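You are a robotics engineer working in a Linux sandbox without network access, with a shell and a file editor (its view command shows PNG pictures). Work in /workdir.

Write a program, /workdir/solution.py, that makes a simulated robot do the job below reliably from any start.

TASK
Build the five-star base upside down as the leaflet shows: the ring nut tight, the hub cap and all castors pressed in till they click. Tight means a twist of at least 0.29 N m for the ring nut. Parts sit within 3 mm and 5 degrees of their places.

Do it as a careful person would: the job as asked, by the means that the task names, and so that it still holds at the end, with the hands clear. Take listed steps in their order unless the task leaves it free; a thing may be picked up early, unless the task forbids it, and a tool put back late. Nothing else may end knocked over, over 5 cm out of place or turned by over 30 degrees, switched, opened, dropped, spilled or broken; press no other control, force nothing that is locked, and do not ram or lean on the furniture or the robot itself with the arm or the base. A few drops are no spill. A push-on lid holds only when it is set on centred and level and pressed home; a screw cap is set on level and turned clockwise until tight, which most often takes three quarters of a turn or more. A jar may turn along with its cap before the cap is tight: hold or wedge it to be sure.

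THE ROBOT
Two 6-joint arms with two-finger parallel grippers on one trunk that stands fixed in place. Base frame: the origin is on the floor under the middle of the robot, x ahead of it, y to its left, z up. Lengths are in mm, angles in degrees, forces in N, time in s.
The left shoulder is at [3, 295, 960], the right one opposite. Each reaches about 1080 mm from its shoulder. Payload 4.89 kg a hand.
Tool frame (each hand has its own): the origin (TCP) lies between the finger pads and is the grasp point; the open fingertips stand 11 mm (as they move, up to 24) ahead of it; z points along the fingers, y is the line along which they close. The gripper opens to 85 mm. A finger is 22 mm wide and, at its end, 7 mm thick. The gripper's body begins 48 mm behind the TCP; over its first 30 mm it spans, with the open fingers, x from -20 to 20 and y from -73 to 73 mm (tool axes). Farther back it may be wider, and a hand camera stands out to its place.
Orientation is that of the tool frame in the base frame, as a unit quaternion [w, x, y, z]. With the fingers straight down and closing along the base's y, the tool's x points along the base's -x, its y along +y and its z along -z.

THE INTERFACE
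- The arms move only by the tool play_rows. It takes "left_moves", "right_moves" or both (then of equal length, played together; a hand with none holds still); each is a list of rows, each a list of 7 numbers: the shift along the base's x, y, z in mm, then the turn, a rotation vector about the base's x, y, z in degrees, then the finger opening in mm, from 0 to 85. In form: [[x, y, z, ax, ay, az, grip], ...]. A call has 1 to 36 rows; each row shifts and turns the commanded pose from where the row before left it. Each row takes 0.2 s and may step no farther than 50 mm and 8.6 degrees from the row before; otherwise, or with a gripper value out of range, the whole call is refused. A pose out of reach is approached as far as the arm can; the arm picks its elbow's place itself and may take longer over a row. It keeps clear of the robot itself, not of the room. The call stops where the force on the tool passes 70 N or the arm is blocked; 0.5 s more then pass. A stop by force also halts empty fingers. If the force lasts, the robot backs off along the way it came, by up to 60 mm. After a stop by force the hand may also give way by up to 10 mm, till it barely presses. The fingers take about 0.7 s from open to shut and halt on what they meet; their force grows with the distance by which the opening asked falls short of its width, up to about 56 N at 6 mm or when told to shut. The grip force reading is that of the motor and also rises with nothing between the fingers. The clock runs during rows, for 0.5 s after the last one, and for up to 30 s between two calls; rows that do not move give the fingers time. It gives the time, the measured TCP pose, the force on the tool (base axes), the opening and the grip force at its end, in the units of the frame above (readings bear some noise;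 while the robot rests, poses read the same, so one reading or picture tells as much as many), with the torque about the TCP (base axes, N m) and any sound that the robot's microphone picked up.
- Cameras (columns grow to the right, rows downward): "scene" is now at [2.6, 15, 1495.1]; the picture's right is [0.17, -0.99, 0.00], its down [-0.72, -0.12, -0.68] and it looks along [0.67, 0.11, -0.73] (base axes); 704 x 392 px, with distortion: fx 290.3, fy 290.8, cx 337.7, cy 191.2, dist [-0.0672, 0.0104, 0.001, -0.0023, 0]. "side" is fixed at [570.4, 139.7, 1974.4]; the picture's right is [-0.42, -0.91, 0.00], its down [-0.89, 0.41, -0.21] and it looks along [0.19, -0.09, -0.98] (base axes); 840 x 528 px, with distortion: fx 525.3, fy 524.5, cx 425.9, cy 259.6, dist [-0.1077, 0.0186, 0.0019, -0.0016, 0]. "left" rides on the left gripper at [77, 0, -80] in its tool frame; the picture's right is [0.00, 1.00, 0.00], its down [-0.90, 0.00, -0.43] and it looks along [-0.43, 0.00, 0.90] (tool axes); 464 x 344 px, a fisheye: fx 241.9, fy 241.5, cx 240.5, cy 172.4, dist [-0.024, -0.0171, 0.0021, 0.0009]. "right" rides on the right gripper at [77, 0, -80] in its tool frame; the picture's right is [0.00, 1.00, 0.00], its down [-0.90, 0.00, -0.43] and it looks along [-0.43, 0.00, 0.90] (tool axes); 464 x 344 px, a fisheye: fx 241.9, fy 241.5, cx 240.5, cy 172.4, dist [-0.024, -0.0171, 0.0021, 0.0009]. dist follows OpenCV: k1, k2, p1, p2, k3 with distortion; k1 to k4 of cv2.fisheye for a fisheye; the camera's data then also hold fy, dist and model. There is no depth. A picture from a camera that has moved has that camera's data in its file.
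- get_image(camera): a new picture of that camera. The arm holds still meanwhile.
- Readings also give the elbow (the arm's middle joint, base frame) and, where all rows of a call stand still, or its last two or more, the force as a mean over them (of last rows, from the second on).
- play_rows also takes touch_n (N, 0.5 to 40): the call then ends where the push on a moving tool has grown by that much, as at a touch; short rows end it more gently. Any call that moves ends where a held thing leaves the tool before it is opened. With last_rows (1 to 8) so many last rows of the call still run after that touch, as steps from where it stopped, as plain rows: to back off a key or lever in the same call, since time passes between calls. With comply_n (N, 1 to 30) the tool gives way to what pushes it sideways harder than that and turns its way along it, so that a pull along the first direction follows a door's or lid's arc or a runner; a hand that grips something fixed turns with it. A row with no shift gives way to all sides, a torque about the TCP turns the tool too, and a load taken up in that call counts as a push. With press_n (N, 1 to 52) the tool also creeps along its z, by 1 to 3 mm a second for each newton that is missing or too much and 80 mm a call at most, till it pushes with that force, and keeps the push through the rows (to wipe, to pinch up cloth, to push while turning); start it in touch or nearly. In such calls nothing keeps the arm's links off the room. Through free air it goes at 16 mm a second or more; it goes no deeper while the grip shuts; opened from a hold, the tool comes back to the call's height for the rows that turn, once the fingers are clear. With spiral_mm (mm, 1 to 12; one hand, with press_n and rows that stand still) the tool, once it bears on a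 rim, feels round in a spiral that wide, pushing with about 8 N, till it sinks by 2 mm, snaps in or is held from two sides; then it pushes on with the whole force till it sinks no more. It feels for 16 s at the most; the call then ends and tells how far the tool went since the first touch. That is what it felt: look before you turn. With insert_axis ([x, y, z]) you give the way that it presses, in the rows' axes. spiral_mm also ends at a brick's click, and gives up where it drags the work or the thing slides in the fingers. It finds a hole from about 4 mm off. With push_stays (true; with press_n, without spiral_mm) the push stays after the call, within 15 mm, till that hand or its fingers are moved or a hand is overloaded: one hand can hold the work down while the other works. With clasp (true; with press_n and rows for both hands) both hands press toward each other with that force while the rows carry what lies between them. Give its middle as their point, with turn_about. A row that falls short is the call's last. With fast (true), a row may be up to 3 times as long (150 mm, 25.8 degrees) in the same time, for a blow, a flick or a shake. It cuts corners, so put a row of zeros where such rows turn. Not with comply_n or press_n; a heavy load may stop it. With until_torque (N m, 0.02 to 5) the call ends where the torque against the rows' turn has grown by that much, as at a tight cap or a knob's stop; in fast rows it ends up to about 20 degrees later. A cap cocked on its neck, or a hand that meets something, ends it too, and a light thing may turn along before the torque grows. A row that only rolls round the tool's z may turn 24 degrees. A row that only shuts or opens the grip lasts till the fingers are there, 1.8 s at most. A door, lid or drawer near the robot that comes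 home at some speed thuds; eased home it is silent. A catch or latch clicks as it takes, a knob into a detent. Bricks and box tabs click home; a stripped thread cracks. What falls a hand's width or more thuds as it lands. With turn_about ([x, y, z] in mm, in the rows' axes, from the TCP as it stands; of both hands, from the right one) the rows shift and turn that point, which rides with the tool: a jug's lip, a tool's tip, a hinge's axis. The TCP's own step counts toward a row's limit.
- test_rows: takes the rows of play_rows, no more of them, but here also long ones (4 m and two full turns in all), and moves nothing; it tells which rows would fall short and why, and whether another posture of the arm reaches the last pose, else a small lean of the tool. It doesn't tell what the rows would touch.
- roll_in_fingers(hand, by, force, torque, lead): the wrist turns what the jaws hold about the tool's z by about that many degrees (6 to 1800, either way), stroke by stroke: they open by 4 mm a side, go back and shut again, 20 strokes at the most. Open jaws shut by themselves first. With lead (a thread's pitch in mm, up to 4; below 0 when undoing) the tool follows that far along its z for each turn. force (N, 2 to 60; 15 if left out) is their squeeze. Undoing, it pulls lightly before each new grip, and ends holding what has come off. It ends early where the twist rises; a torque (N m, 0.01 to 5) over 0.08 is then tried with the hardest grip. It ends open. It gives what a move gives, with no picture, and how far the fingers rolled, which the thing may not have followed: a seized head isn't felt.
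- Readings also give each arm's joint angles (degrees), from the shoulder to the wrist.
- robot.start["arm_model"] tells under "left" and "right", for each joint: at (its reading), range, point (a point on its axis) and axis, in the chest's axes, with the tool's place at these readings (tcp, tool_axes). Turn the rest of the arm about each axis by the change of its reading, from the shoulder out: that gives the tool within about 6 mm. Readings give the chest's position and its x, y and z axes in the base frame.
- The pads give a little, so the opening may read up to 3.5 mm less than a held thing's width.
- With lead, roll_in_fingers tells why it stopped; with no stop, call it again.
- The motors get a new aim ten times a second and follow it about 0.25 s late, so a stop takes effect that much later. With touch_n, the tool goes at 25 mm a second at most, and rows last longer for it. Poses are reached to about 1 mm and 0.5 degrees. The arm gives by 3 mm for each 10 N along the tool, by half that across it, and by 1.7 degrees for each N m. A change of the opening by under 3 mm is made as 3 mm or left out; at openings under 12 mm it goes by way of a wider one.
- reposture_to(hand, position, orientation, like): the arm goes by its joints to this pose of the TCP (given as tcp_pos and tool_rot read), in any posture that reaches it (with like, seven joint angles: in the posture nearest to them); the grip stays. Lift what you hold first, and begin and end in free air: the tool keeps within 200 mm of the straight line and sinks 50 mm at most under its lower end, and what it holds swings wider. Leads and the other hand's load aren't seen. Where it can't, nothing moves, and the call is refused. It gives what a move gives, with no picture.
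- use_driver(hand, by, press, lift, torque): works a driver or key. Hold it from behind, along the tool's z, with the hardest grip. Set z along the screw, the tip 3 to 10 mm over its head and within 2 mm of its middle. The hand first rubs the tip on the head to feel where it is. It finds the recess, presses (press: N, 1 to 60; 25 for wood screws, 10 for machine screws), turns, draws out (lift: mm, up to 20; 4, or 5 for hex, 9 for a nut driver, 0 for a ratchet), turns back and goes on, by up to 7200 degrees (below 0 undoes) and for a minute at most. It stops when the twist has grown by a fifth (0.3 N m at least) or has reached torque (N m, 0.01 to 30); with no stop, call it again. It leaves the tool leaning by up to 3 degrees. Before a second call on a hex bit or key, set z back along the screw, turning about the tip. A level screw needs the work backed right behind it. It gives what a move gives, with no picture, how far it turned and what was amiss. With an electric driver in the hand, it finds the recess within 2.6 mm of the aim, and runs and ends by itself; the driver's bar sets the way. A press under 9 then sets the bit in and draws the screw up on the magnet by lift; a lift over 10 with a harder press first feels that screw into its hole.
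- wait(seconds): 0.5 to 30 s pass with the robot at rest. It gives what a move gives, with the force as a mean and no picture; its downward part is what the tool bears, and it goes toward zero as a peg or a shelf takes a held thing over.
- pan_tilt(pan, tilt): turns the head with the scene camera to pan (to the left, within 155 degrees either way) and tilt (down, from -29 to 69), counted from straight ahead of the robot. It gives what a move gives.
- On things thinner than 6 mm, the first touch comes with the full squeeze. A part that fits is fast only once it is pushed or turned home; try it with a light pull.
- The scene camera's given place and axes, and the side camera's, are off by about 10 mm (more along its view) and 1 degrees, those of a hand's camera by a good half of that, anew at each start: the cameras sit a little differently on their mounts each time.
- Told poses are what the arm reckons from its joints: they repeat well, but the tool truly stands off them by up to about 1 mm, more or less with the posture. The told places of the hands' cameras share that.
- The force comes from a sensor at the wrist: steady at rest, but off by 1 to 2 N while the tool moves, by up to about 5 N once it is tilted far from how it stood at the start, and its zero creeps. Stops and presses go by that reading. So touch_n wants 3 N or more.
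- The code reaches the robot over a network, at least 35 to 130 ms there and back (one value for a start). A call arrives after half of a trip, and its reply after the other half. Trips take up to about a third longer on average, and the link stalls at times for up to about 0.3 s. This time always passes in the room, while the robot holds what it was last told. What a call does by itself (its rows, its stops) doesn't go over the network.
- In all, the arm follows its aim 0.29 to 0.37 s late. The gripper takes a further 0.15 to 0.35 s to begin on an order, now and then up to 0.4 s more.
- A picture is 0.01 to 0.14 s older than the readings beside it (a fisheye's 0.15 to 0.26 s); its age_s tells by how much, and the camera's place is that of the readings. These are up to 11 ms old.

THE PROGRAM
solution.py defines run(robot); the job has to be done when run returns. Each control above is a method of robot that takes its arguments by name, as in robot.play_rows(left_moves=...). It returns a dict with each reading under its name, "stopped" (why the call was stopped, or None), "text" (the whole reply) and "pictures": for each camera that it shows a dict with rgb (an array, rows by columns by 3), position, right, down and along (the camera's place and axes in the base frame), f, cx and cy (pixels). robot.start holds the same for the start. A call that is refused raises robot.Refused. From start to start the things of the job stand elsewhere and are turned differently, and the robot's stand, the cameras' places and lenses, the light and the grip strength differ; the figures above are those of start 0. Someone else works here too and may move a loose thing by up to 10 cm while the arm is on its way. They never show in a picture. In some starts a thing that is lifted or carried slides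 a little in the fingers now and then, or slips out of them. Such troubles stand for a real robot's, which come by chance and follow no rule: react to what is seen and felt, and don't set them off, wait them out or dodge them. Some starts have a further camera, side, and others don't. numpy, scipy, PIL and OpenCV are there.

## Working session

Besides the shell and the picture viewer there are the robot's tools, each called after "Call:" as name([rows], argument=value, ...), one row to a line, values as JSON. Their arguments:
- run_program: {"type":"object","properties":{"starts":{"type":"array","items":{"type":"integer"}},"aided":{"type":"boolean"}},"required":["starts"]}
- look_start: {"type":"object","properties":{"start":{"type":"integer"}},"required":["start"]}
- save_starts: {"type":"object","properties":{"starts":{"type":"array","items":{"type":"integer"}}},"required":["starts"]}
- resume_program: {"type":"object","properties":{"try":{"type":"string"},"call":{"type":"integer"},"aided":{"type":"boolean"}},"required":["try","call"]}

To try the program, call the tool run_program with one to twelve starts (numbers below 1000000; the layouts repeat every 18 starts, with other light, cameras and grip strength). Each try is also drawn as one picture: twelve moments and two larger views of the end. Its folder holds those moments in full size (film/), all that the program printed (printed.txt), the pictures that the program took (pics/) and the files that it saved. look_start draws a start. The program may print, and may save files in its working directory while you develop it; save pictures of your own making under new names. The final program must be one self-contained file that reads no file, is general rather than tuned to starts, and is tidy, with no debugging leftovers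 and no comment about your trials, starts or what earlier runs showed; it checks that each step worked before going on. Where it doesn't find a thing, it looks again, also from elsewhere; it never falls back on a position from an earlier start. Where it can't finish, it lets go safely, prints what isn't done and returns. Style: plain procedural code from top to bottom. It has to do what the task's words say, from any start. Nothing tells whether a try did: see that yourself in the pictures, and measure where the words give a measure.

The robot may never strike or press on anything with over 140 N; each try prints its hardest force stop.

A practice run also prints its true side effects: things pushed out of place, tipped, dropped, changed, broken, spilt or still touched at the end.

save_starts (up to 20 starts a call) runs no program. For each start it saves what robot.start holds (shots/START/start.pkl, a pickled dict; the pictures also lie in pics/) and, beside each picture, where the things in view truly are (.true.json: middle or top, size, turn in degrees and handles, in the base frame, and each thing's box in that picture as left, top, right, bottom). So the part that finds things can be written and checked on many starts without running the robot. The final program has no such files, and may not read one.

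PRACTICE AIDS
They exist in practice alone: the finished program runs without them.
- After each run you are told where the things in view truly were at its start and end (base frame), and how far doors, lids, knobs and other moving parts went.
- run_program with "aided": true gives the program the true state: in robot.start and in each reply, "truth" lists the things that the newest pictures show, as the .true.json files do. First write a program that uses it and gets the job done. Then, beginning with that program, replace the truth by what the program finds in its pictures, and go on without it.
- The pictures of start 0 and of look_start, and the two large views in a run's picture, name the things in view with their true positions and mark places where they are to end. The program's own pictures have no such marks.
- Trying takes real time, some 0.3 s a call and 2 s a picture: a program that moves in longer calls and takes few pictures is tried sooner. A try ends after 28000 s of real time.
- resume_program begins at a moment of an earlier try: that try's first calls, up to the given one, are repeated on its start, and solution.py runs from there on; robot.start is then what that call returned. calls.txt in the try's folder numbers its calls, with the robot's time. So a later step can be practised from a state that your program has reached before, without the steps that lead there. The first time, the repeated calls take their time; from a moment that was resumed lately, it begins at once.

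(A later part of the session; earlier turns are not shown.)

```bash
cd /workdir; cat src/g_building.py
```

```text
# ---------------------------------------------------------------------------------- building

ORDER = ("hub", "leg", "plate", "nut", "cap", "bush", "castor")
CLICKING = ("cap", "castor")
# How deep each part goes into its place, how far short of that it may stop by a light push, and
# how far the hand stands back to see the place.
FITS = {"leg": (14.6, 3, 0), "plate": (43.5, 3, 75), "nut": (19.3, 3, 45), "cap": (10.5, 6, 35),
        "bush": (20, 8, 10), "castor": (22.1, 7, 25)}
TIGHT = 0.29                                    # N m


def lay_down(hand, target, doubt=10):
    """Sets the hand's load down on the table, which it may meet sooner or later by the doubt."""
    item, tool = ARMS[hand].load, target @ inverse(ARMS[hand].hold)
    travel(hand, shifted(tool, (10 + doubt) * Z))
    early = feel_down(hand, tool, doubt, 4) > 4
    release(hand)
    rest = at_rest(item).pose
    if early or angle_between(item.pose[2, :3], rest[2, :3]) > 15:  # it may fall the wrong way
        MISSES.append(tool)
    item.pose = rest


def lay_aside(hand):
    """Sets the hand's load down as low as it can lie, where it is out of the way of the legs."""
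    arm, others = ARMS[hand], surroundings(ARMS[hand].load)
    heights = height_maps(others)
    planned = height_maps(others + [thing("leg", poses[0]) for poses in vacancies("leg")])
    leans = [turn(axis, lean) for axis in (X, Y) for lean in range(-45, 46, 15)]
    ways = [resting(arm.load.kind, turn(Z, yaw) @ lean @ DOWN @ arm.hold[:3, :3], spot)
            for spot, yaw, lean in product(free_spots(planned), range(0, 360, 30), leans)]
    ways += arm.origins
    costs = hand_costs(hand, np.array([way.pose for way in ways]) @ inverse(arm.hold),
                       hand_points(arm.wide, round(arm.width)) - 2 * Z, heights)
    costs += [(middle(way)[2] - TOP) / 2 + length(corners(at_rest(way)) - corners(way)).max() / 4
              + 100 * (not has_room(way, heights)) + 20 * (not has_room(way, planned))
              for way in ways]
    if not np.isfinite(costs.min()):
        raise RuntimeError(f"there is no room to lay the {arm.load.kind} down")
    lay_down(hand, ways[np.argmin(costs)].pose, 15)


def pinch_away(item):
    """Takes a part wherever the fingers can and lays it aside; tells whether they can."""
    cost, hand, grip = cheapest_grip(pinches(item), height_maps(surroundings()))
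    trace("pinch", round(cost, 1), hand, grip and grip.width, say(item))  #DBG
    if np.isfinite(cost):
        grasp(hand, grip.pose, grip, 9)
        arm = ARMS[hand]
        arm.load, arm.hold, arm.origins = item, inverse(arm.pose) @ item.pose, []
        lay_aside(hand)
    return np.isfinite(cost)


def drag_away(item):
    """Draws a part into the open with the fingertips on its top; tells whether they get there."""
    heights, points = height_maps(surroundings(item)), apply(item.pose, item.shape.samples[:, 0])
    tops = points[points[:, 2] > points[:, 2].max() - 1.5]
    grips = [grip for top in tops[::len(tops) // 20 + 1] for grip in grips_round(
        top, top[2], 4, (0, 20, -20), range(0, 360, 30), length(top - middle(item)) / 8, room=0)]
    cost, hand, grip = cheapest_grip(grips, heights)

    def crowding(shift):
        swept = np.concatenate([points + share * shift for share in (0.2, 0.6, 1)])[:, None]
        return (100 * (middle(item)[0] + shift[0] < SCENE.area[0, 0] + 40)
                + sum(price * np.mean(sunk(heights[margin], swept) > 3)
                      for margin, price in ((1, 9), (9, 1), (45, 1))))

    shift = min(SPINS[:, :3, 0] * 45, key=crowding)
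    trace("drag", round(cost, 1), hand, shift, say(item))  #DBG
    if np.isfinite(cost):
        hover(hand, grip.pose, grip.opening)
        feel_down(hand, grip.pose, 5, 3)
        pose = ARMS[hand].pose
        pressed = shifted(pose, -1.5 * Z)
        play(hand, rows(hand, pose, pressed, 2) + rows(hand, pressed, shifted(pressed, shift), 5),
             touch_n=20)
        lift(hand, 30)
        item.pose = level_move(pose, ARMS[hand].pose) @ item.pose
    return np.isfinite(cost)


def make_room(item, goals):
    """Moves aside what blocks the places of a part, else the part itself or a neighbour of it."""
    blocked = not np.isfinite(plan(item, goals, 0).ahead.min())
    points = carried(goals, skin(item)) if blocked else corners(item)
    gaps = [(length(points - middle(p)).min() * (p is not item), p) for p in SCENE.parts
            if not p.fitted and not (blocked and p is item)]
    near = [part for gap, part in sorted(gaps, key=first) if gap < 100]
    if not (any(map(pinch_away, near)) or any(map(drag_away, near))):
        raise RuntimeError(f"there is no way to take the {item.kind} to its place")


def check_hold(hand, view):
    """Sees how the load lies in the fingers; it may have slid down or turned in them."""
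    arm, item = ARMS[hand], ARMS[hand].load
    axes, pads = arm.pose[:3, :3], apply(arm.pose, 6 * Z)
    slack, spins, rivals = (1.5, 0.8, 0.7, 0.7, 1.5, 0.7), [0], []
    if item.kind == "castor":           # it rolls easily about its axle
        slack, spins = (2, 2, 2, 3, 3, 3), (0, 10, -10, 20, -20, 32, -32)
    former = item.pose[:3, :3] @ arm.origins[0].pose[2, :3]     # what was up when it was lifted
    slides = [(0, Z), *product((3, 6, 10), [Z] if former[2] > 0.9 else [Z, former])]
    for spin, (drop, up), tip in product(spins, slides, (0, 7, -7)):
        if abs(spin) < 15 or not (drop or tip):
            pose = shifted(item.pose @ frame(rotation=turn(Y, spin)), -drop * up)
            rival = thing(item.kind, turned(pose, turn(axes[:, 1], tip), pads))
            share = fit([rival], [view], on_table(), slack, axes)
            doubt = 0.08 * bool(drop or tip) + 0.005 * abs(spin)
            rivals.append((support(rival, [view], on_table(), share - doubt), share, rival.pose))
    _, share, pose = max(rivals, key=first)
    trace("hold", round(share, 2), change(arm.hold, inverse(arm.pose) @ pose))  #DBG
    if share < 0.4:
        raise RuntimeError(f"the {item.kind} has turned in the fingers")
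    item.pose, arm.hold = pose, inverse(arm.pose) @ pose


def push_home(hand, kind, tool, spiral):
    """Lowers the load into its place and presses it if it has to click; tells if it is home."""
    def press(force, count, **options):
        play(hand, still(hand, count), press_n=force, insert_axis=[0, 0, -1], **options)
        return (ARMS[hand].pose - tool)[2, 3]

    (depth, short, _), clicks = FITS[kind], ROBOT.clicks
    left = feel_down(hand, tool, 6, 3)
    if left > max(depth - 5, short):
        left = press(10, 3, spiral_mm=spiral)
    if short < left < depth - 3:                # caught on the way in
        left = press(12, 3, spiral_mm=2)
    trace("left", round(left, 1), (ARMS[hand].pose - tool)[:2, 3])  #DBG
    near = -4.5 < left < short
    for force in (25, 40, 52, 52):
        if kind in CLICKING and near and ROBOT.clicks == clicks:
            press(force, 5)
    return ROBOT.clicks > clicks if kind in CLICKING else near


def install(hand, target):
    """Puts the hand's load into its place on the base and lets go of it there."""
    arm, item = ARMS[hand], ARMS[hand].load
    depth, _, back = FITS[item.kind]
    carrier = nearest_seat(item.kind, target)[0]
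    seat = inverse(carrier.pose) @ target
    for spiral in (4, 5, 6, 7):
        tool = carrier.pose @ seat @ inverse(arm.hold)
        travel(hand, shifted(tool, (depth + 22) * Z - back * unit(tool[:3, 0] * (1, 1, 0))))
        view = look(hand)
        check_hold(hand, view)
        if not follow_base([view]):
            raise RuntimeError("the base isn't where it was")
        before = carrier.pose  #DBG
        stack = [p for p in base() if length((p.pose - carrier.pose)[:2, 3]) < 5]
        score = (  #DBG
        fit(stack, [view], SCENE.parts, np.divide(FLAT, 3), reaches=(3, 2))
        ); trace("carrier", round(score, 2), change(before, carrier.pose))  #DBG
        tool = carrier.pose @ seat @ inverse(arm.hold)
        travel(hand, shifted(tool, (depth + 7) * Z))
        if push_home(hand, item.kind, tool, spiral):
            item.fitted = item.kind in CLICKING
            release(hand)
            return confirm(hand, item, carrier, seat)
        lift(hand, depth + 25)
    raise RuntimeError(f"the {item.kind} didn't go into its place")


def confirm(hand, item, carrier, seat):
    """Looks whether a part that was let go sits in its place, and keeps where that is."""
    item.pose = carrier.pose @ seat
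    views = look_at(hand, middle(item), ARMS[hand].pose[:3, :3], 165)
    if not follow_base(views):
        raise RuntimeError("the base isn't where it was")
    goal = item.pose = carrier.pose @ seat
    score = fit([item], views, on_table(), (2, 2, 1, 1, 1, 2))
    trace("confirm", round(score, 2), change(goal, item.pose))  #DBG
    if not (item.fitted or score > 0.4 and sits_right(item, goal)):
        raise RuntimeError(f"the {item.kind} doesn't sit right")
    item.pose, item.fitted = goal, True
    fit([item], views, on_table(), np.divide(FLAT, 3), reaches=(3, 2))


def slide_base(site):
    """Draws the hub, with the legs on its pins, over the table to another site."""
    hub = parts("hub")[0]
    choice = choose(hub, plan(hub, site[None], 0))
    if not np.isfinite(choice.cost):
        raise RuntimeError("the hub is out of reach")
    hand, arm = choice.hand, ARMS[choice.hand]
    grasp(hand, hub.pose @ choice.grip.pose, choice.grip)
    start = arm.pose
    play(hand, rows(hand, start, site @ inverse(hub.pose) @ start, 5, 1.5), touch_n=15)
    for item in base():
        item.pose = level_move(start, arm.pose) @ item.pose
    release(hand)
    if not follow_base(look_at(hand, middle(hub), arm.pose[:3, :3], 260)):
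        raise RuntimeError("the base didn't follow the hand")


def advance(kind):
    """Takes the handiest loose part of a kind to its place, or a step nearer to it."""
    if not parts(kind, False) or not parts("hub"):
        raise RuntimeError(f"no loose {kind} is in sight")
    hub = parts("hub")[0]
    site = building_site(hub) if kind in ("hub", "leg") else hub.pose
    if hub.fitted and not np.allclose(site, hub.pose):
        return slide_base(site)
    goals = (site @ [frame(rotation=spoke) for spoke in STAR] if kind == "hub"
             else np.concatenate(vacancies(kind)))
    choice = handiest(parts(kind, False), goals)
    item = choice.item
    for doubt in (0.45 if kind == "castor" else 0.6, 0.33, 0.33):
        hand, like = choice.hand, (choice.pose @ choice.grip.pose)[:3, :3]
        if not np.isfinite(choice.cost):
            hand, like = nearest_hand(middle(item)), DOWN
        sure = inspect(hand, item, like, doubt)
        choice = handiest([item], goals)
        if sure:
            break
    if not np.isfinite(choice.cost) or ROBOT.misses % 3 == 2:
        return make_room(item, goals)
    hand, arm = choice.hand, ARMS[choice.hand]
    grasp(hand, choice.pose @ choice.grip.pose, choice.grip)
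    arm.load, arm.hold = item, inverse(arm.pose) @ choice.pose
    arm.origins = [thing(kind, choice.pose)]
    choice.grip.price += 2                      # it stays so if this grip fails the part
    (install if choice.direct and kind != "hub" else lay_down)(hand, choice.target)
    choice.grip.price -= 2
    if choice.direct and kind == "hub":
        sure = inspect(hand, item, arm.pose[:3, :3], 0.6)
        item.fitted = sure and length((item.pose - choice.target)[:3, 3]) < 12


def align_legs():
    """Pinches each leg that has swung on its pins back into line."""
    hub = parts("hub")[0]
    hand = nearest_hand(middle(hub))
    views = [view for yaw in (-35, 35) for view in
             look_at(hand, middle(hub), turn(Z, yaw) @ DOWN, 300)]
    if not follow_base(views):
        raise RuntimeError("the base isn't where it was")
    for leg in parts("leg"):
        goal = hub.pose @ nearest_seat("leg", leg.pose)[1]
        score = fit([leg], views, on_table(), FLAT, reaches=(8, 4, 2))
        trace("leg", round(score, 2), change(goal, leg.pose))  #DBG
        if score > 0.45 and angle_between(leg.pose[:3, 0], goal[:3, 0]) > 1.1:
            grips = grips_round((150, 0, 22), 9, 26, LEANS[:5], (0, 180), pose=goal, room=24)
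            cost, hand, grip = cheapest_grip(grips, height_maps(surroundings(leg)))
            if np.isfinite(cost):
                grasp(hand, grip.pose, grip)
                release(hand)
                leg.pose = goal


def roll_nut(hand, step, count, **options):
    """Rolls the hand clockwise by so many steps; gives why it was stopped, if it was."""
    return play(hand, [[0, 0, 0, *map(float, step * ARMS[hand].pose[:3, 2]), 0]] * count, **options)


def twist_nut(hand):
    """Winds up the twist on the snug nut by degrees, pressing so that the base stays; gives the
    most that the nut has borne at rest."""
    arm, twist = ARMS[hand], 0
    for force in (20, 20, 20, 25, 30, 35, 40):
        roll_nut(hand, 0.75, 2, press_n=force)
        play(hand, still(hand, 3), press_n=force)
        twist = max(twist, arm.twist - arm.idle_twist)
        if twist > 1.8 * TIGHT:
            break
    return twist


def tighten():
    """Screws the ring nut down stroke by stroke, till it bears more twist than is asked."""
    align_legs()
    hub, nut = parts("hub")[0], parts("nut")[0]
    place = hub.pose[:3, 3] + (50.5 + fingertip(55)) * Z
    hand = nearest_hand(place)
    for _ in range(6):
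        grasp(hand, tool_at(hand, place, -Z, 156), Record(width=55, opening=70))
        snug = roll_nut(hand, 8.5, 36, press_n=8, until_torque=0.18)
        twist = twist_nut(hand) if snug else 0
        release(hand)
        trace("stroke", snug, round(twist, 2))  #DBG
        SCENE.tight = twist > 1.2 * TIGHT
        if SCENE.tight:
            nut.pose = hub.pose @ frame(47.6 * Z)
        if snug and not follow_base(look_at(hand, middle(hub), DOWN, 300)):
            raise RuntimeError("the base isn't where it was")
        if SCENE.tight:
            return
    raise RuntimeError("the ring nut doesn't get tight")


def recover(kind):
    """Frees the hands after a mishap and looks the table over."""
    for hand, arm in ARMS.items():
        if arm.opening == 0 and not arm.load:
            release(hand)
        if arm.pose[2, 3] < TOP + 130:
            lift(hand, 70)
        if arm.load and base():
            find_base([look(hand)])
        if arm.load:
            lay_aside(hand)
    if SCENE.surveyed:
        take_stock(kind)


def next_step():
    """The first step of the leaflet that isn't done, if there is one."""
    if not SCENE.surveyed:
        return Record(name="finding the parts", kind="hub", do=get_bearings)
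    for kind in ORDER:
        missing = COUNTS[kind] - len(parts(kind, True))
        if missing:
            return Record(name=f"fitting {missing} {kind}(s)", kind=kind, do=partial(advance, kind))
        if kind == "nut" and not SCENE.tight:
            return Record(name="tightening the ring nut", kind=kind, do=tighten)
    return None


def build():
    """Does step after step, recovering from mishaps, till all are done or one keeps failing."""
    tries, troubled = Counter(), False
    while (step := next_step()) and tries[step.name] < 18:
        tries[step.name] += 1
        try:
            if troubled:
                recover(step.kind)
            else:
                step.do()
            troubled = False
        except (RuntimeError, ValueError, ROBOT.link.Refused) as mishap:
            print(f"Mishap: {mishap}.")
            trace_mishap(mishap, step)  #DBG
            troubled = True


def stand_clear(hand):
    """Lets go of what the hand holds and takes it away from the work."""
    arm = ARMS[hand]
    try:
        if arm.load:
            lay_aside(hand)
        elif arm.opening == 0:
            release(hand)
        travel(hand, PARKS[hand], 85)
    except (RuntimeError, ROBOT.link.Refused) as mishap:
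        print(f"Mishap: {mishap}.")
        if arm.load:
            feel_down(hand, shifted(arm.pose, (TOP - arm.pose[2, 3]) * Z))
            release(hand)
        lift(hand, 80)


def run(robot):
    ROBOT.link = robot
    cv2.setNumThreads(1)
    note(robot.start)
    build()
    for hand in sorted(HANDS, key=lambda side: ARMS[side].pose[2, 3]):
        stand_clear(hand)
    undone = next_step()
    print(f"Not done: {undone.name} and the steps after it." if undone else "The base is built.")
```

```bash
cd /workdir; cat src/a_geometry.py; cat src/b_vision.py
```

```text
"""Builds the five-star base upside down, in the order of the leaflet.

Every part is a small model of convex prisms. The hand cameras find the parts by these models,
and the same models keep the hands clear. Lengths are in mm, angles in degrees, forces in N.
"""
from collections import Counter
from functools import lru_cache, partial
from itertools import cycle, product
from operator import attrgetter, itemgetter
from types import SimpleNamespace as Record

import cv2
import numpy as np

# ---------------------------------------------------------------------------------- geometry

X, Y, Z = np.eye(3)
first = itemgetter(0)


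def turn(axis, degrees):
    """The rotation matrix about an axis."""
    return cv2.Rodrigues(np.radians(degrees) * np.asarray(axis, float))[0]


def turn_vector(rotation):
    """The rotation vector of a rotation matrix, in degrees."""
    return np.degrees(cv2.Rodrigues(np.ascontiguousarray(rotation))[0].ravel())


def swing(start, end):
    """The smallest rotation that takes one unit vector to another."""
    axis = np.cross(start, end)
    return turn(unit(axis), np.degrees(np.arctan2(length(axis), np.dot(start, end))))


def frame(place=(0, 0, 0), rotation=np.eye(3)):
    pose = np.eye(4)
    pose[:3, :3], pose[:3, 3] = rotation, place
    return pose


def inverse(pose):
    return frame(-pose[:3, :3].T @ pose[:3, 3], pose[:3, :3].T)


def shifted(pose, shift):
    return frame(pose[:3, 3] + shift, pose[:3, :3])


def turned(pose, rotation, pivot):
    return frame(pivot, rotation) @ shifted(pose, -pivot)


def apply(pose, points):
    return points @ pose[:3, :3].T + pose[:3, 3]


def length(vectors):
    return np.sqrt(np.sum(np.square(vectors), axis=-1))


def unit(vectors):
    return vectors / (length(vectors)[..., None] + 1e-12)


def angle_between(one, other):
    return np.degrees(np.arccos(np.clip(np.dot(one, other), -1, 1)))


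def heading(vector):
    return np.degrees(np.arctan2(vector[1], vector[0]))


def level_move(start, end):
    """The slide and turn on the table that takes one pose to another."""
    rotation = turn(Z, heading((end @ inverse(start))[:3, 0]))
    return shifted(turned(np.eye(4), rotation, start[:3, 3]), (end - start)[:3, 3] * (1, 1, 0))


def wrapped(angle, period=360):
    return (angle + period / 2) % period - period / 2


# ------------------------------------------------------------------------------------ models

TABLE, BOARD, BLACK, GREY, ALLOY, MIRROR, PALE, POCKET, HOLE, WHITE, ORANGE, HAND = range(12)
SHINY = -1                              # looks like alloy where it faces up, else like a mirror
# How each paint may look: its least and most brightness and its warmth of colour (the table has
# 1 of each), then how far it passes for colourless, dark, white and orange.
LOOKS = np.array([(0.6, 1.0, 1, 0, 0, 0, 0), (0.35, 0.55, 1.2, 0, 0, 0, 0),
                  (0.05, 0.3, 0, 1, 1, 0, 0), (0.35, 0.8, 0, 1, 0.1, 0, 0),
                  (0.45, 1.3, 0, 1, 0, 0.3, 0), (0.1, 1.3, np.nan, 0, 0, 0, 0),
                  (0.1, 1.3, np.nan, 0.7, 0, 0.4, 0), (0.2, 0.44, 0, 1, 0.4, 0, 0),
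                  (0, 0.04, np.nan, 0.7, 0.4, 0, 0), (1.01, 1.4, 0.3, 0.9, 0, 0.9, 0),
                  (0.32, 0.7, 3, 0, 0, 0, 1), (0.05, 0.7, 0, 0, 0, 0, 0)])


def prism(outline, low, high, paint, sides=None, pose=np.eye(4)):
    """A convex outline (anticlockwise) drawn out from low to high along the pose's z."""
    outline = np.asarray(outline, float)
    count = len(outline)
    lower, upper = (np.c_[outline, np.full(count, z)] for z in (low, high))
    normals = np.r_[unit(np.cross(np.roll(lower, -1, 0) - lower, Z)), [-Z, Z]] @ pose[:3, :3].T
    lower, upper = apply(pose, lower), apply(pose, upper)
    edges = []
    for i in range(count):
        j = (i + 1) % count
        edges.append((upper[i], upper[j], normals[i], normals[-1]))
        if high - low > 0.5:
            edges.append((lower[i], lower[j], normals[i], normals[-2]))
            edges.append((lower[j], upper[j], normals[i], normals[j]))
    samples = []
    for start, end, one, other in edges:
        pieces = max(1, round(length(end - start) / 3.5))
        samples += [(start + (end - start) * (k + 0.5) / pieces, unit(end - start), one, other)
                    for k in range(pieces)]
    return Record(normals=normals, offsets=np.sum(normals * np.r_[lower, lower[:1], upper[:1]], 1),
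                  paints=[paint if sides is None else sides] * count + [paint] * 2,
                  samples=np.array(samples), corners=np.r_[lower, upper])


def circle(radius, x=0, y=0):
    count = 2 * int(np.clip(3.6 * np.sqrt(radius), 5, 30))
    angles = np.arange(count) * 2 * np.pi / count
    radius *= 1 + (np.pi / count) ** 2 / 3
    return np.c_[x + radius * np.cos(angles), y + radius * np.sin(angles)]


def taper(start, end, half_start, half_end):
    return [(start, -half_start), (end, -half_end), (end, half_end), (start, half_start)]


def box(x0, x1, y0, y1):
    return [(x0, y0), (x1, y0), (x1, y1), (x0, y1)]


def mark(outline, height, paint, pose=np.eye(4)):
    """A flat patch on a face: the mouth of a hole or of a pocket."""
    return prism(outline, height - 0.1, height + 0.1, paint, pose=pose)


def solid(*prisms, middle=None):
    corners = np.concatenate([p.corners for p in prisms])
    middle = (corners.min(0) + corners.max(0)) / 2 if middle is None else np.array(middle, float)
    samples = np.concatenate([p.samples for p in prisms])
    return Record(normals=np.concatenate([p.normals for p in prisms]).astype(np.float32),
                  offsets=np.concatenate([p.offsets for p in prisms]).astype(np.float32),
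                  paints=np.concatenate([p.paints for p in prisms]),
                  firsts=np.cumsum([0] + [len(p.paints) for p in prisms[:-1]]),
                  prisms=prisms, samples=samples, corners=corners, middle=middle,
                  radius=length(corners - middle).max())


def rail(x):
    """Half the width of a leg's beam, x from its first hole."""
    return 15.1 - (x - 30) * 0.0186


PIN, SOCKET = 34.4, 194.4   # from the hub's axis to a leg's first hole, and on to its socket
STEM = np.array([20, 0, -56.4])         # the tip of a castor's stem, from between its wheels
STAR = [turn(Z, 72 * k) for k in range(5)]
FLIP = frame(rotation=turn(X, 180))
AXLE = frame(rotation=turn(X, -90))
HOOD = [(28 * np.cos(a), 28 * np.sin(a)) for a in np.radians(np.linspace(66, 207, 12))]

# Each part has z up as it sits in the finished base, and its origin on its axis.
SHAPES = {
    "hub": solid(prism(circle(62), 0, 4, BLACK), prism(circle(17.1), 4, 49.5, BLACK),
                 prism(circle(17.1), 49.5, 71.3, ALLOY), mark(circle(11.6), 73.3, HOLE),
                 *[prism(circle(3.2, *(spoke @ X * radius)[:2]), 4, 19.6, SHINY)
                   for spoke in STAR for radius in (PIN, PIN + 18.1)]),
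    "leg": solid(prism(taper(-10, 30.2, 13, 13), 5, 29.8, SHINY),
                 prism(taper(30, 186, rail(30), rail(186)), 6, 29.8, SHINY),
                 prism(taper(30, 186, 9, 7), 0, 6, SHINY),
                 prism(circle(16, SOCKET), 5, 29.8, SHINY), prism(circle(12, SOCKET), 0, 5, SHINY),
                 mark(circle(8.45, SOCKET), 29.8, POCKET),
                 *[mark(circle(3.8, x), height, HOLE, face)
                   for x in (0, 18.1) for height, face in ((29.8, np.eye(4)), (-5, FLIP))],
                 *[mark(taper(x, min(x + 16.3, 179), rail(x) - 3.25, rail(x + 16) - 3.25), 29.8,
                        POCKET) for x in 33.5 + 19.4 * np.arange(8)]),
    "plate": solid(prism(circle(59.6), 0, 3.4, BLACK), prism(circle(24.9), 3.4, 17.8, BLACK),
                   mark(circle(17.6), 17.8, MIRROR)),
    "nut": solid(prism(circle(27.3), 0, 17.6, ORANGE), mark(circle(17.7), 17.6, MIRROR),
                 mark(circle(17.7), 0, MIRROR, FLIP)),
    "cap": solid(prism(circle(10), 0, 10.5, BLACK), prism(circle(18.6), 10.5, 21, BLACK)),
    "bush": solid(prism(circle(7.85), 0, 20, WHITE, PALE),
                  prism(circle(11.9), 20, 27, WHITE, PALE),
                  mark(circle(5.6), 27, HOLE), mark(circle(5.6), 0, HOLE, FLIP)),
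    "castor": solid(prism(circle(24.7), 6.7, 20.6, GREY, pose=AXLE),
                    prism(circle(24.7), -20.6, -6.7, GREY, pose=AXLE),
                    prism(circle(18.95), -21.5, 21.5, BLACK, pose=AXLE),
                    prism(HOOD, -20, 20, BLACK, pose=AXLE),
                    prism(circle(9.1, STEM[0]), -36, -5, BLACK),
                    prism(circle(5.1, STEM[0]), STEM[2], -36, ALLOY, PALE), middle=(0, 0, 0)),
    "leg board": solid(prism(box(-203, 203, -150, 150), 0, 9, BOARD),
                       prism(circle(16, 130, -108), 9, 22, BOARD)),
    "castor board": solid(prism(box(-129, 129, -151, 151), 0, 9, BOARD),
                          *[prism(circle(14, x, y), 9, 31, BOARD)
                            for x, y in ((95, 113), (95, 13), (10, 113), (10, 13), (10, -87))],
                          *[prism(circle(5, -80, y), 9, 27, BOARD) for y in range(-110, 120, 56)]),
}


def thing(kind, pose, shape=None):
    return Record(kind=kind, pose=pose, shape=shape or SHAPES[kind], fitted=False)


def middle(item):
    return apply(item.pose, item.shape.middle)


def corners(item):
    return apply(item.pose, item.shape.corners)


def skin(item):
    """Points on a part, in its own frame."""
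    return item.shape.samples[::4, 0]


def blocks(items, floor=0):
    """The corners of each prism of the things that stands higher than the floor."""
    every = (apply(item.pose, part.corners) for item in items for part in item.shape.prisms)
    return [block for block in every if block[:, 2].max() > floor]


def cast(items, eye, rays):
    """Distance, paint and surface normal where each unit ray from the eye first meets a thing."""
    far, paint, normal = np.full(len(rays), np.inf), np.full(len(rays), TABLE), 0 * rays + Z
    for item in items:
        shape, towards = item.shape, middle(item) - eye
        near = np.flatnonzero(towards @ towards - (rays @ towards) ** 2 < shape.radius ** 2)
        if not len(near):
            continue
        slope = (rays[near] @ item.pose[:3, :3]).astype(np.float32) @ shape.normals.T
        room = shape.offsets - shape.normals @ apply(inverse(item.pose), eye).astype(np.float32)
        reach = room / np.where(slope == 0, np.float32(1e-9), slope)
        entries = np.where(slope < 0, reach, -np.inf)
        enter = np.maximum.reduceat(entries, shape.firsts, axis=1)
        leave = np.minimum.reduceat(np.where(slope < 0, np.inf, reach), shape.firsts, axis=1)
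        enter = np.where((enter < leave) & (enter > 0), enter, np.inf).min(1)
        hit = enter < far[near]
        face = np.argmax(entries[hit] == enter[hit, None], axis=1)
        near = near[hit]
        far[near], paint[near] = enter[hit], shape.paints[face]
        normal[near] = shape.normals[face] @ item.pose[:3, :3].T
    return far, np.where(paint == SHINY, np.where(normal[:, 2] > 0.7, ALLOY, MIRROR), paint), normal


def fingertip(opening):
    """How far the fingertips stand ahead of the TCP."""
    return np.sqrt(57.15 ** 2 - (opening / 2 - 5.1) ** 2) - 32.2


@lru_cache
def hand_shape(opening):
    """The fingers, their links and the gripper's body in the tool frame."""
    half, tip = opening / 2, fingertip(opening)
    parts = [prism(circle(38), -150, -72, HAND), prism(box(-20, 20, -14, 14), -72, -50, HAND)]
    for side in (1, -1):
        pose = frame(rotation=np.array([side * Y, Z, side * X]).T)
        pad = [(half, tip), (half, tip - 38), (half + 15, tip - 38), (half + 7.5, tip)]
        link = [(half + 6, tip - 38), (half, tip - 45), (5, -75), (50, -92),
                (half + 32, tip - 53), (half + 28, tip - 44)]
        parts += [prism(pad, -11, 11, HAND, pose=pose), prism(link, -18, 18, HAND, pose=pose)]
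    return solid(*parts)
# ------------------------------------------------------------------------------------ seeing

HANDS = ("left", "right")
MOUNT = {hand: np.eye(4) for hand in HANDS}     # each camera's true place in its told frame
WOOD = {}                                       # the table's colour as each camera sees it


def new_view(hand, picture, tool, opening):
    axes = np.array([picture["right"], picture["down"], picture["along"]], float).T
    left, _, right = np.linalg.svd(axes)
    return Record(hand=hand, told=frame(picture["position"], left @ right), maps=None,
                  rgb=np.asarray(picture["rgb"]), bend=np.array(picture["dist"], float),
                  focus=np.array([picture["f"], picture["fy"]]),
                  centre=np.array([picture["cx"], picture["cy"]]),
                  gripper=thing("hand", tool, hand_shape(round(opening))))


def camera(view):
    return view.told @ MOUNT[view.hand]


def project(view, points):
    """The pixels of points in a fisheye picture."""
    local = apply(inverse(camera(view)), points)
    aside = length(local[..., :2]) + 1e-9
    angle = np.minimum(np.arctan2(aside, local[..., 2]), 1.3)
    bent = angle * (1 + angle ** 2 * np.polyval(view.bend[::-1], angle ** 2))
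    return local[..., :2] * (bent / aside)[..., None] * view.focus + view.centre


def in_picture(view, pixels):
    size = np.array(view.rgb.shape[1::-1])
    return (np.all((pixels > 5) & (pixels < size - 6), axis=-1)
            & (length((pixels - view.centre) / view.focus) < 0.95))


def sample(image, pixels):
    return cv2.remap(image, pixels.astype(np.float32), None, cv2.INTER_LINEAR)


def learn_wood(views):
    """Takes the commonest light colour in the upper halves of the pictures for the table's."""
    for hand in HANDS:
        colours = np.concatenate([v.rgb[20:190:4, 60:400:4].reshape(-1, 3)
                                  for v in views if v.hand == hand]) + 1.0
        light = colours[colours.sum(1) > np.percentile(colours.sum(1), 70)]
        WOOD[hand] = np.median(light, axis=0)


def maps(view):
    """Brightness and warmth for finding edges, and how much each pixel is like each paint."""
    if view.maps is None:
        rgb = cv2.GaussianBlur(view.rgb.astype(np.float32), (0, 0), 0.7)
        red, green, blue = cv2.split((rgb + 4) / (WOOD[view.hand] + 4).astype(np.float32))
        light = (red + green + blue) / 3
        warmth = np.log(red / blue)
        neutral = (ramp(warmth, -0.04, -0.14) * ramp(warmth, -0.56, -0.44)
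                   * ramp(np.log(green ** 2 / (red * blue)), 0.26, 0.14))
        likeness = [neutral, neutral * ramp(light, 0.42, 0.26), neutral * ramp(light, 0.6, 0.9),
                    ramp(warmth, 0.7, 1.0)]
        view.maps = Record(edges=cv2.merge([light, red - 0.72 * blue]), paints=cv2.merge(likeness),
                           warmth=warmth)
    return view.maps


def ramp(values, none, full):
    return np.clip((values - none) / (full - none), 0, 1).astype(np.float32)


def outline(view, item, others):
    """The thing's edges that the view should show, with the change of look across each."""
    eye = camera(view)[:3, 3]
    points, along, one, other = np.moveaxis(item.shape.samples, 1, 0)
    sight = points - apply(inverse(item.pose), eye)
    faces_one, faces_other = np.sum(one * sight, 1) < 0, np.sum(other * sight, 1) < 0
    keep = (faces_one != faces_other) | (faces_one & (np.sum(one * other, 1) < 0.6))
    keep &= in_picture(view, project(view, apply(item.pose, points)))
    points, along = points[keep], along[keep]
    sight = apply(item.pose, points) - eye
    across = unit(np.cross(sight, along @ item.pose[:3, :3].T))
    step = across * length(sight)[:, None] * 1.2 / view.focus[0]
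    scene = [item, view.gripper] + [o for o in others if o is not item]
    far, paint, normal = (np.split(found, 3) for found in
                          cast(scene, eye, unit(np.r_[sight, sight - step, sight + step])))
    before, after = LOOKS[paint[1]], LOOKS[paint[2]]
    lighter = 1.0 * (after[:, 0] > before[:, 1]) - (after[:, 1] < before[:, 0])
    warmer = np.nan_to_num(after[:, 2] - before[:, 2])
    warmer = np.sign(warmer) * (abs(warmer) > 0.5)
    keep = (far[0] > length(sight) - 1) & (paint[1] != HAND) & (paint[2] != HAND)
    keep &= (paint[1] != paint[2]) | (np.sum(normal[1] * normal[2], 1) < 0.6)
    weight = np.where((lighter != 0) | (warmer != 0), 1, 0.3)
    return Record(view=view, item=item, points=points[keep], along=along[keep], across=across[keep],
                  lighter=lighter[keep], warmer=warmer[keep], weight=weight[keep])


def find_edges(line, reach):
    """Looks across each expected edge for the picture's own, up to reach pixels away."""
    view, pose = line.view, line.item.pose
    points = apply(pose, line.points)
    pixels = project(view, points)
    along = unit(project(view, points + 0.1 * line.along @ pose[:3, :3].T) - pixels)
    line.normal = along[:, ::-1] * (1, -1)
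    side = np.sum((project(view, points + 0.1 * line.across) - pixels) * line.normal, 1)
    line.normal *= np.sign(side)[:, None]
    steps = np.arange(-reach - 1.5, reach + 1.51, 0.5)
    strip = pixels[:, None] + steps[:, None] * line.normal[:, None]
    profile = sum(sample(maps(view).edges, strip + k * along[:, None]) for k in (-1, 0, 1)) / 3
    rise, steps = profile[:, 4:] - profile[:, :-4], steps[2:-2]
    lighter = np.where(line.lighter[:, None] == 0, abs(rise[..., 0]),
                       np.maximum(rise[..., 0] * line.lighter[:, None], 0))
    strength = np.hypot(lighter, 2 * np.maximum(rise[..., 1] * line.warmer[:, None], 0))
    peaks = (strength[:, 1:-1] >= strength[:, :-2]) & (strength[:, 1:-1] > strength[:, 2:])
    merit = np.sqrt(strength[:, 1:-1]) * peaks * np.exp(-0.7 * (steps[1:-1] / reach) ** 2)
    rows, best = np.arange(len(points)), np.argmax(merit, axis=1) + 1
    low, top, high = (strength[rows, best + k] for k in (-1, 0, 1))
    offset = steps[best] + np.clip(0.25 * (low - high) / np.minimum(low + high - 2 * top, -1e-6),
                                   -0.5, 0.5)
    line.found = pixels + offset[:, None] * line.normal
    line.trust = line.weight * ramp(top, 0.03, 0.12) * peaks.any(1)


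def edge_errors(line):
    """How many pixels each edge is off, and how that changes with a shift of its point."""
    points = apply(line.item.pose, line.points)
    pixels = project(line.view, points + np.r_[[0 * X], 0.1 * np.eye(3)][:, None])
    errors = np.sum((pixels - line.found) * line.normal, axis=-1)
    return errors[0], (errors[1:] - errors[0]).T / 0.1, points


def fit(items, views, others, slack, axes=np.eye(3), reaches=(6, 4, 2.5, 2), calibrate=None):
    """Moves things as one till their edges lie on the pictures'; gives the share that match.

    slack is how far they are likely to be off along and about the axes (three mm, three degrees).
    With calibrate, that hand's camera is moved on its mount as well.
    """
    spread = np.r_[slack, [8, 8, 8, 1.5, 1.5, 1.5] if calibrate else []]
    moved, score = np.zeros(len(spread)), 0
    for reach in reaches:
        lines = [outline(view, item, others) for view, item in product(views, items)]
        lines = [line for line in lines if len(line.points)]
        if sum(line.weight.sum() for line in lines) < 10:
            return 0
        for line in lines:
            find_edges(line, reach)
        trust = np.concatenate([line.trust for line in lines])
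        for _ in range(4):
            errors, slopes, pivot = [], [], middle(items[0])
            for line in lines:
                error, slope, points = edge_errors(line)
                columns = [slope @ axes, np.radians(np.cross(points - pivot, slope)) @ axes]
                if calibrate:
                    eye = camera(line.view)
                    columns += [-slope @ eye[:3, :3],
                                -np.radians(np.cross(points - eye[:3, 3], slope)) @ eye[:3, :3]]
                errors.append(error)
                slopes.append(np.hstack(columns))
            errors, slopes = np.concatenate(errors), np.concatenate(slopes)
            weighted = slopes.T * trust / (1 + (errors / (0.3 * reach)) ** 2) / 4
            step = -np.linalg.solve(weighted @ slopes + np.diag(spread ** -2.0),
                                    weighted @ errors + moved / spread ** 2)
            moved += step
            for item in items:
                item.pose = shifted(turned(item.pose, turn(axes @ step[3:6], 1), pivot),
                                    axes @ step[:3])
            if calibrate:
                MOUNT[calibrate] = MOUNT[calibrate] @ frame(step[6:9], turn(step[9:], 1))
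        score = trust @ ramp(abs(errors), 1.6, 0.8) / sum(line.weight.sum() for line in lines)
    return score
```

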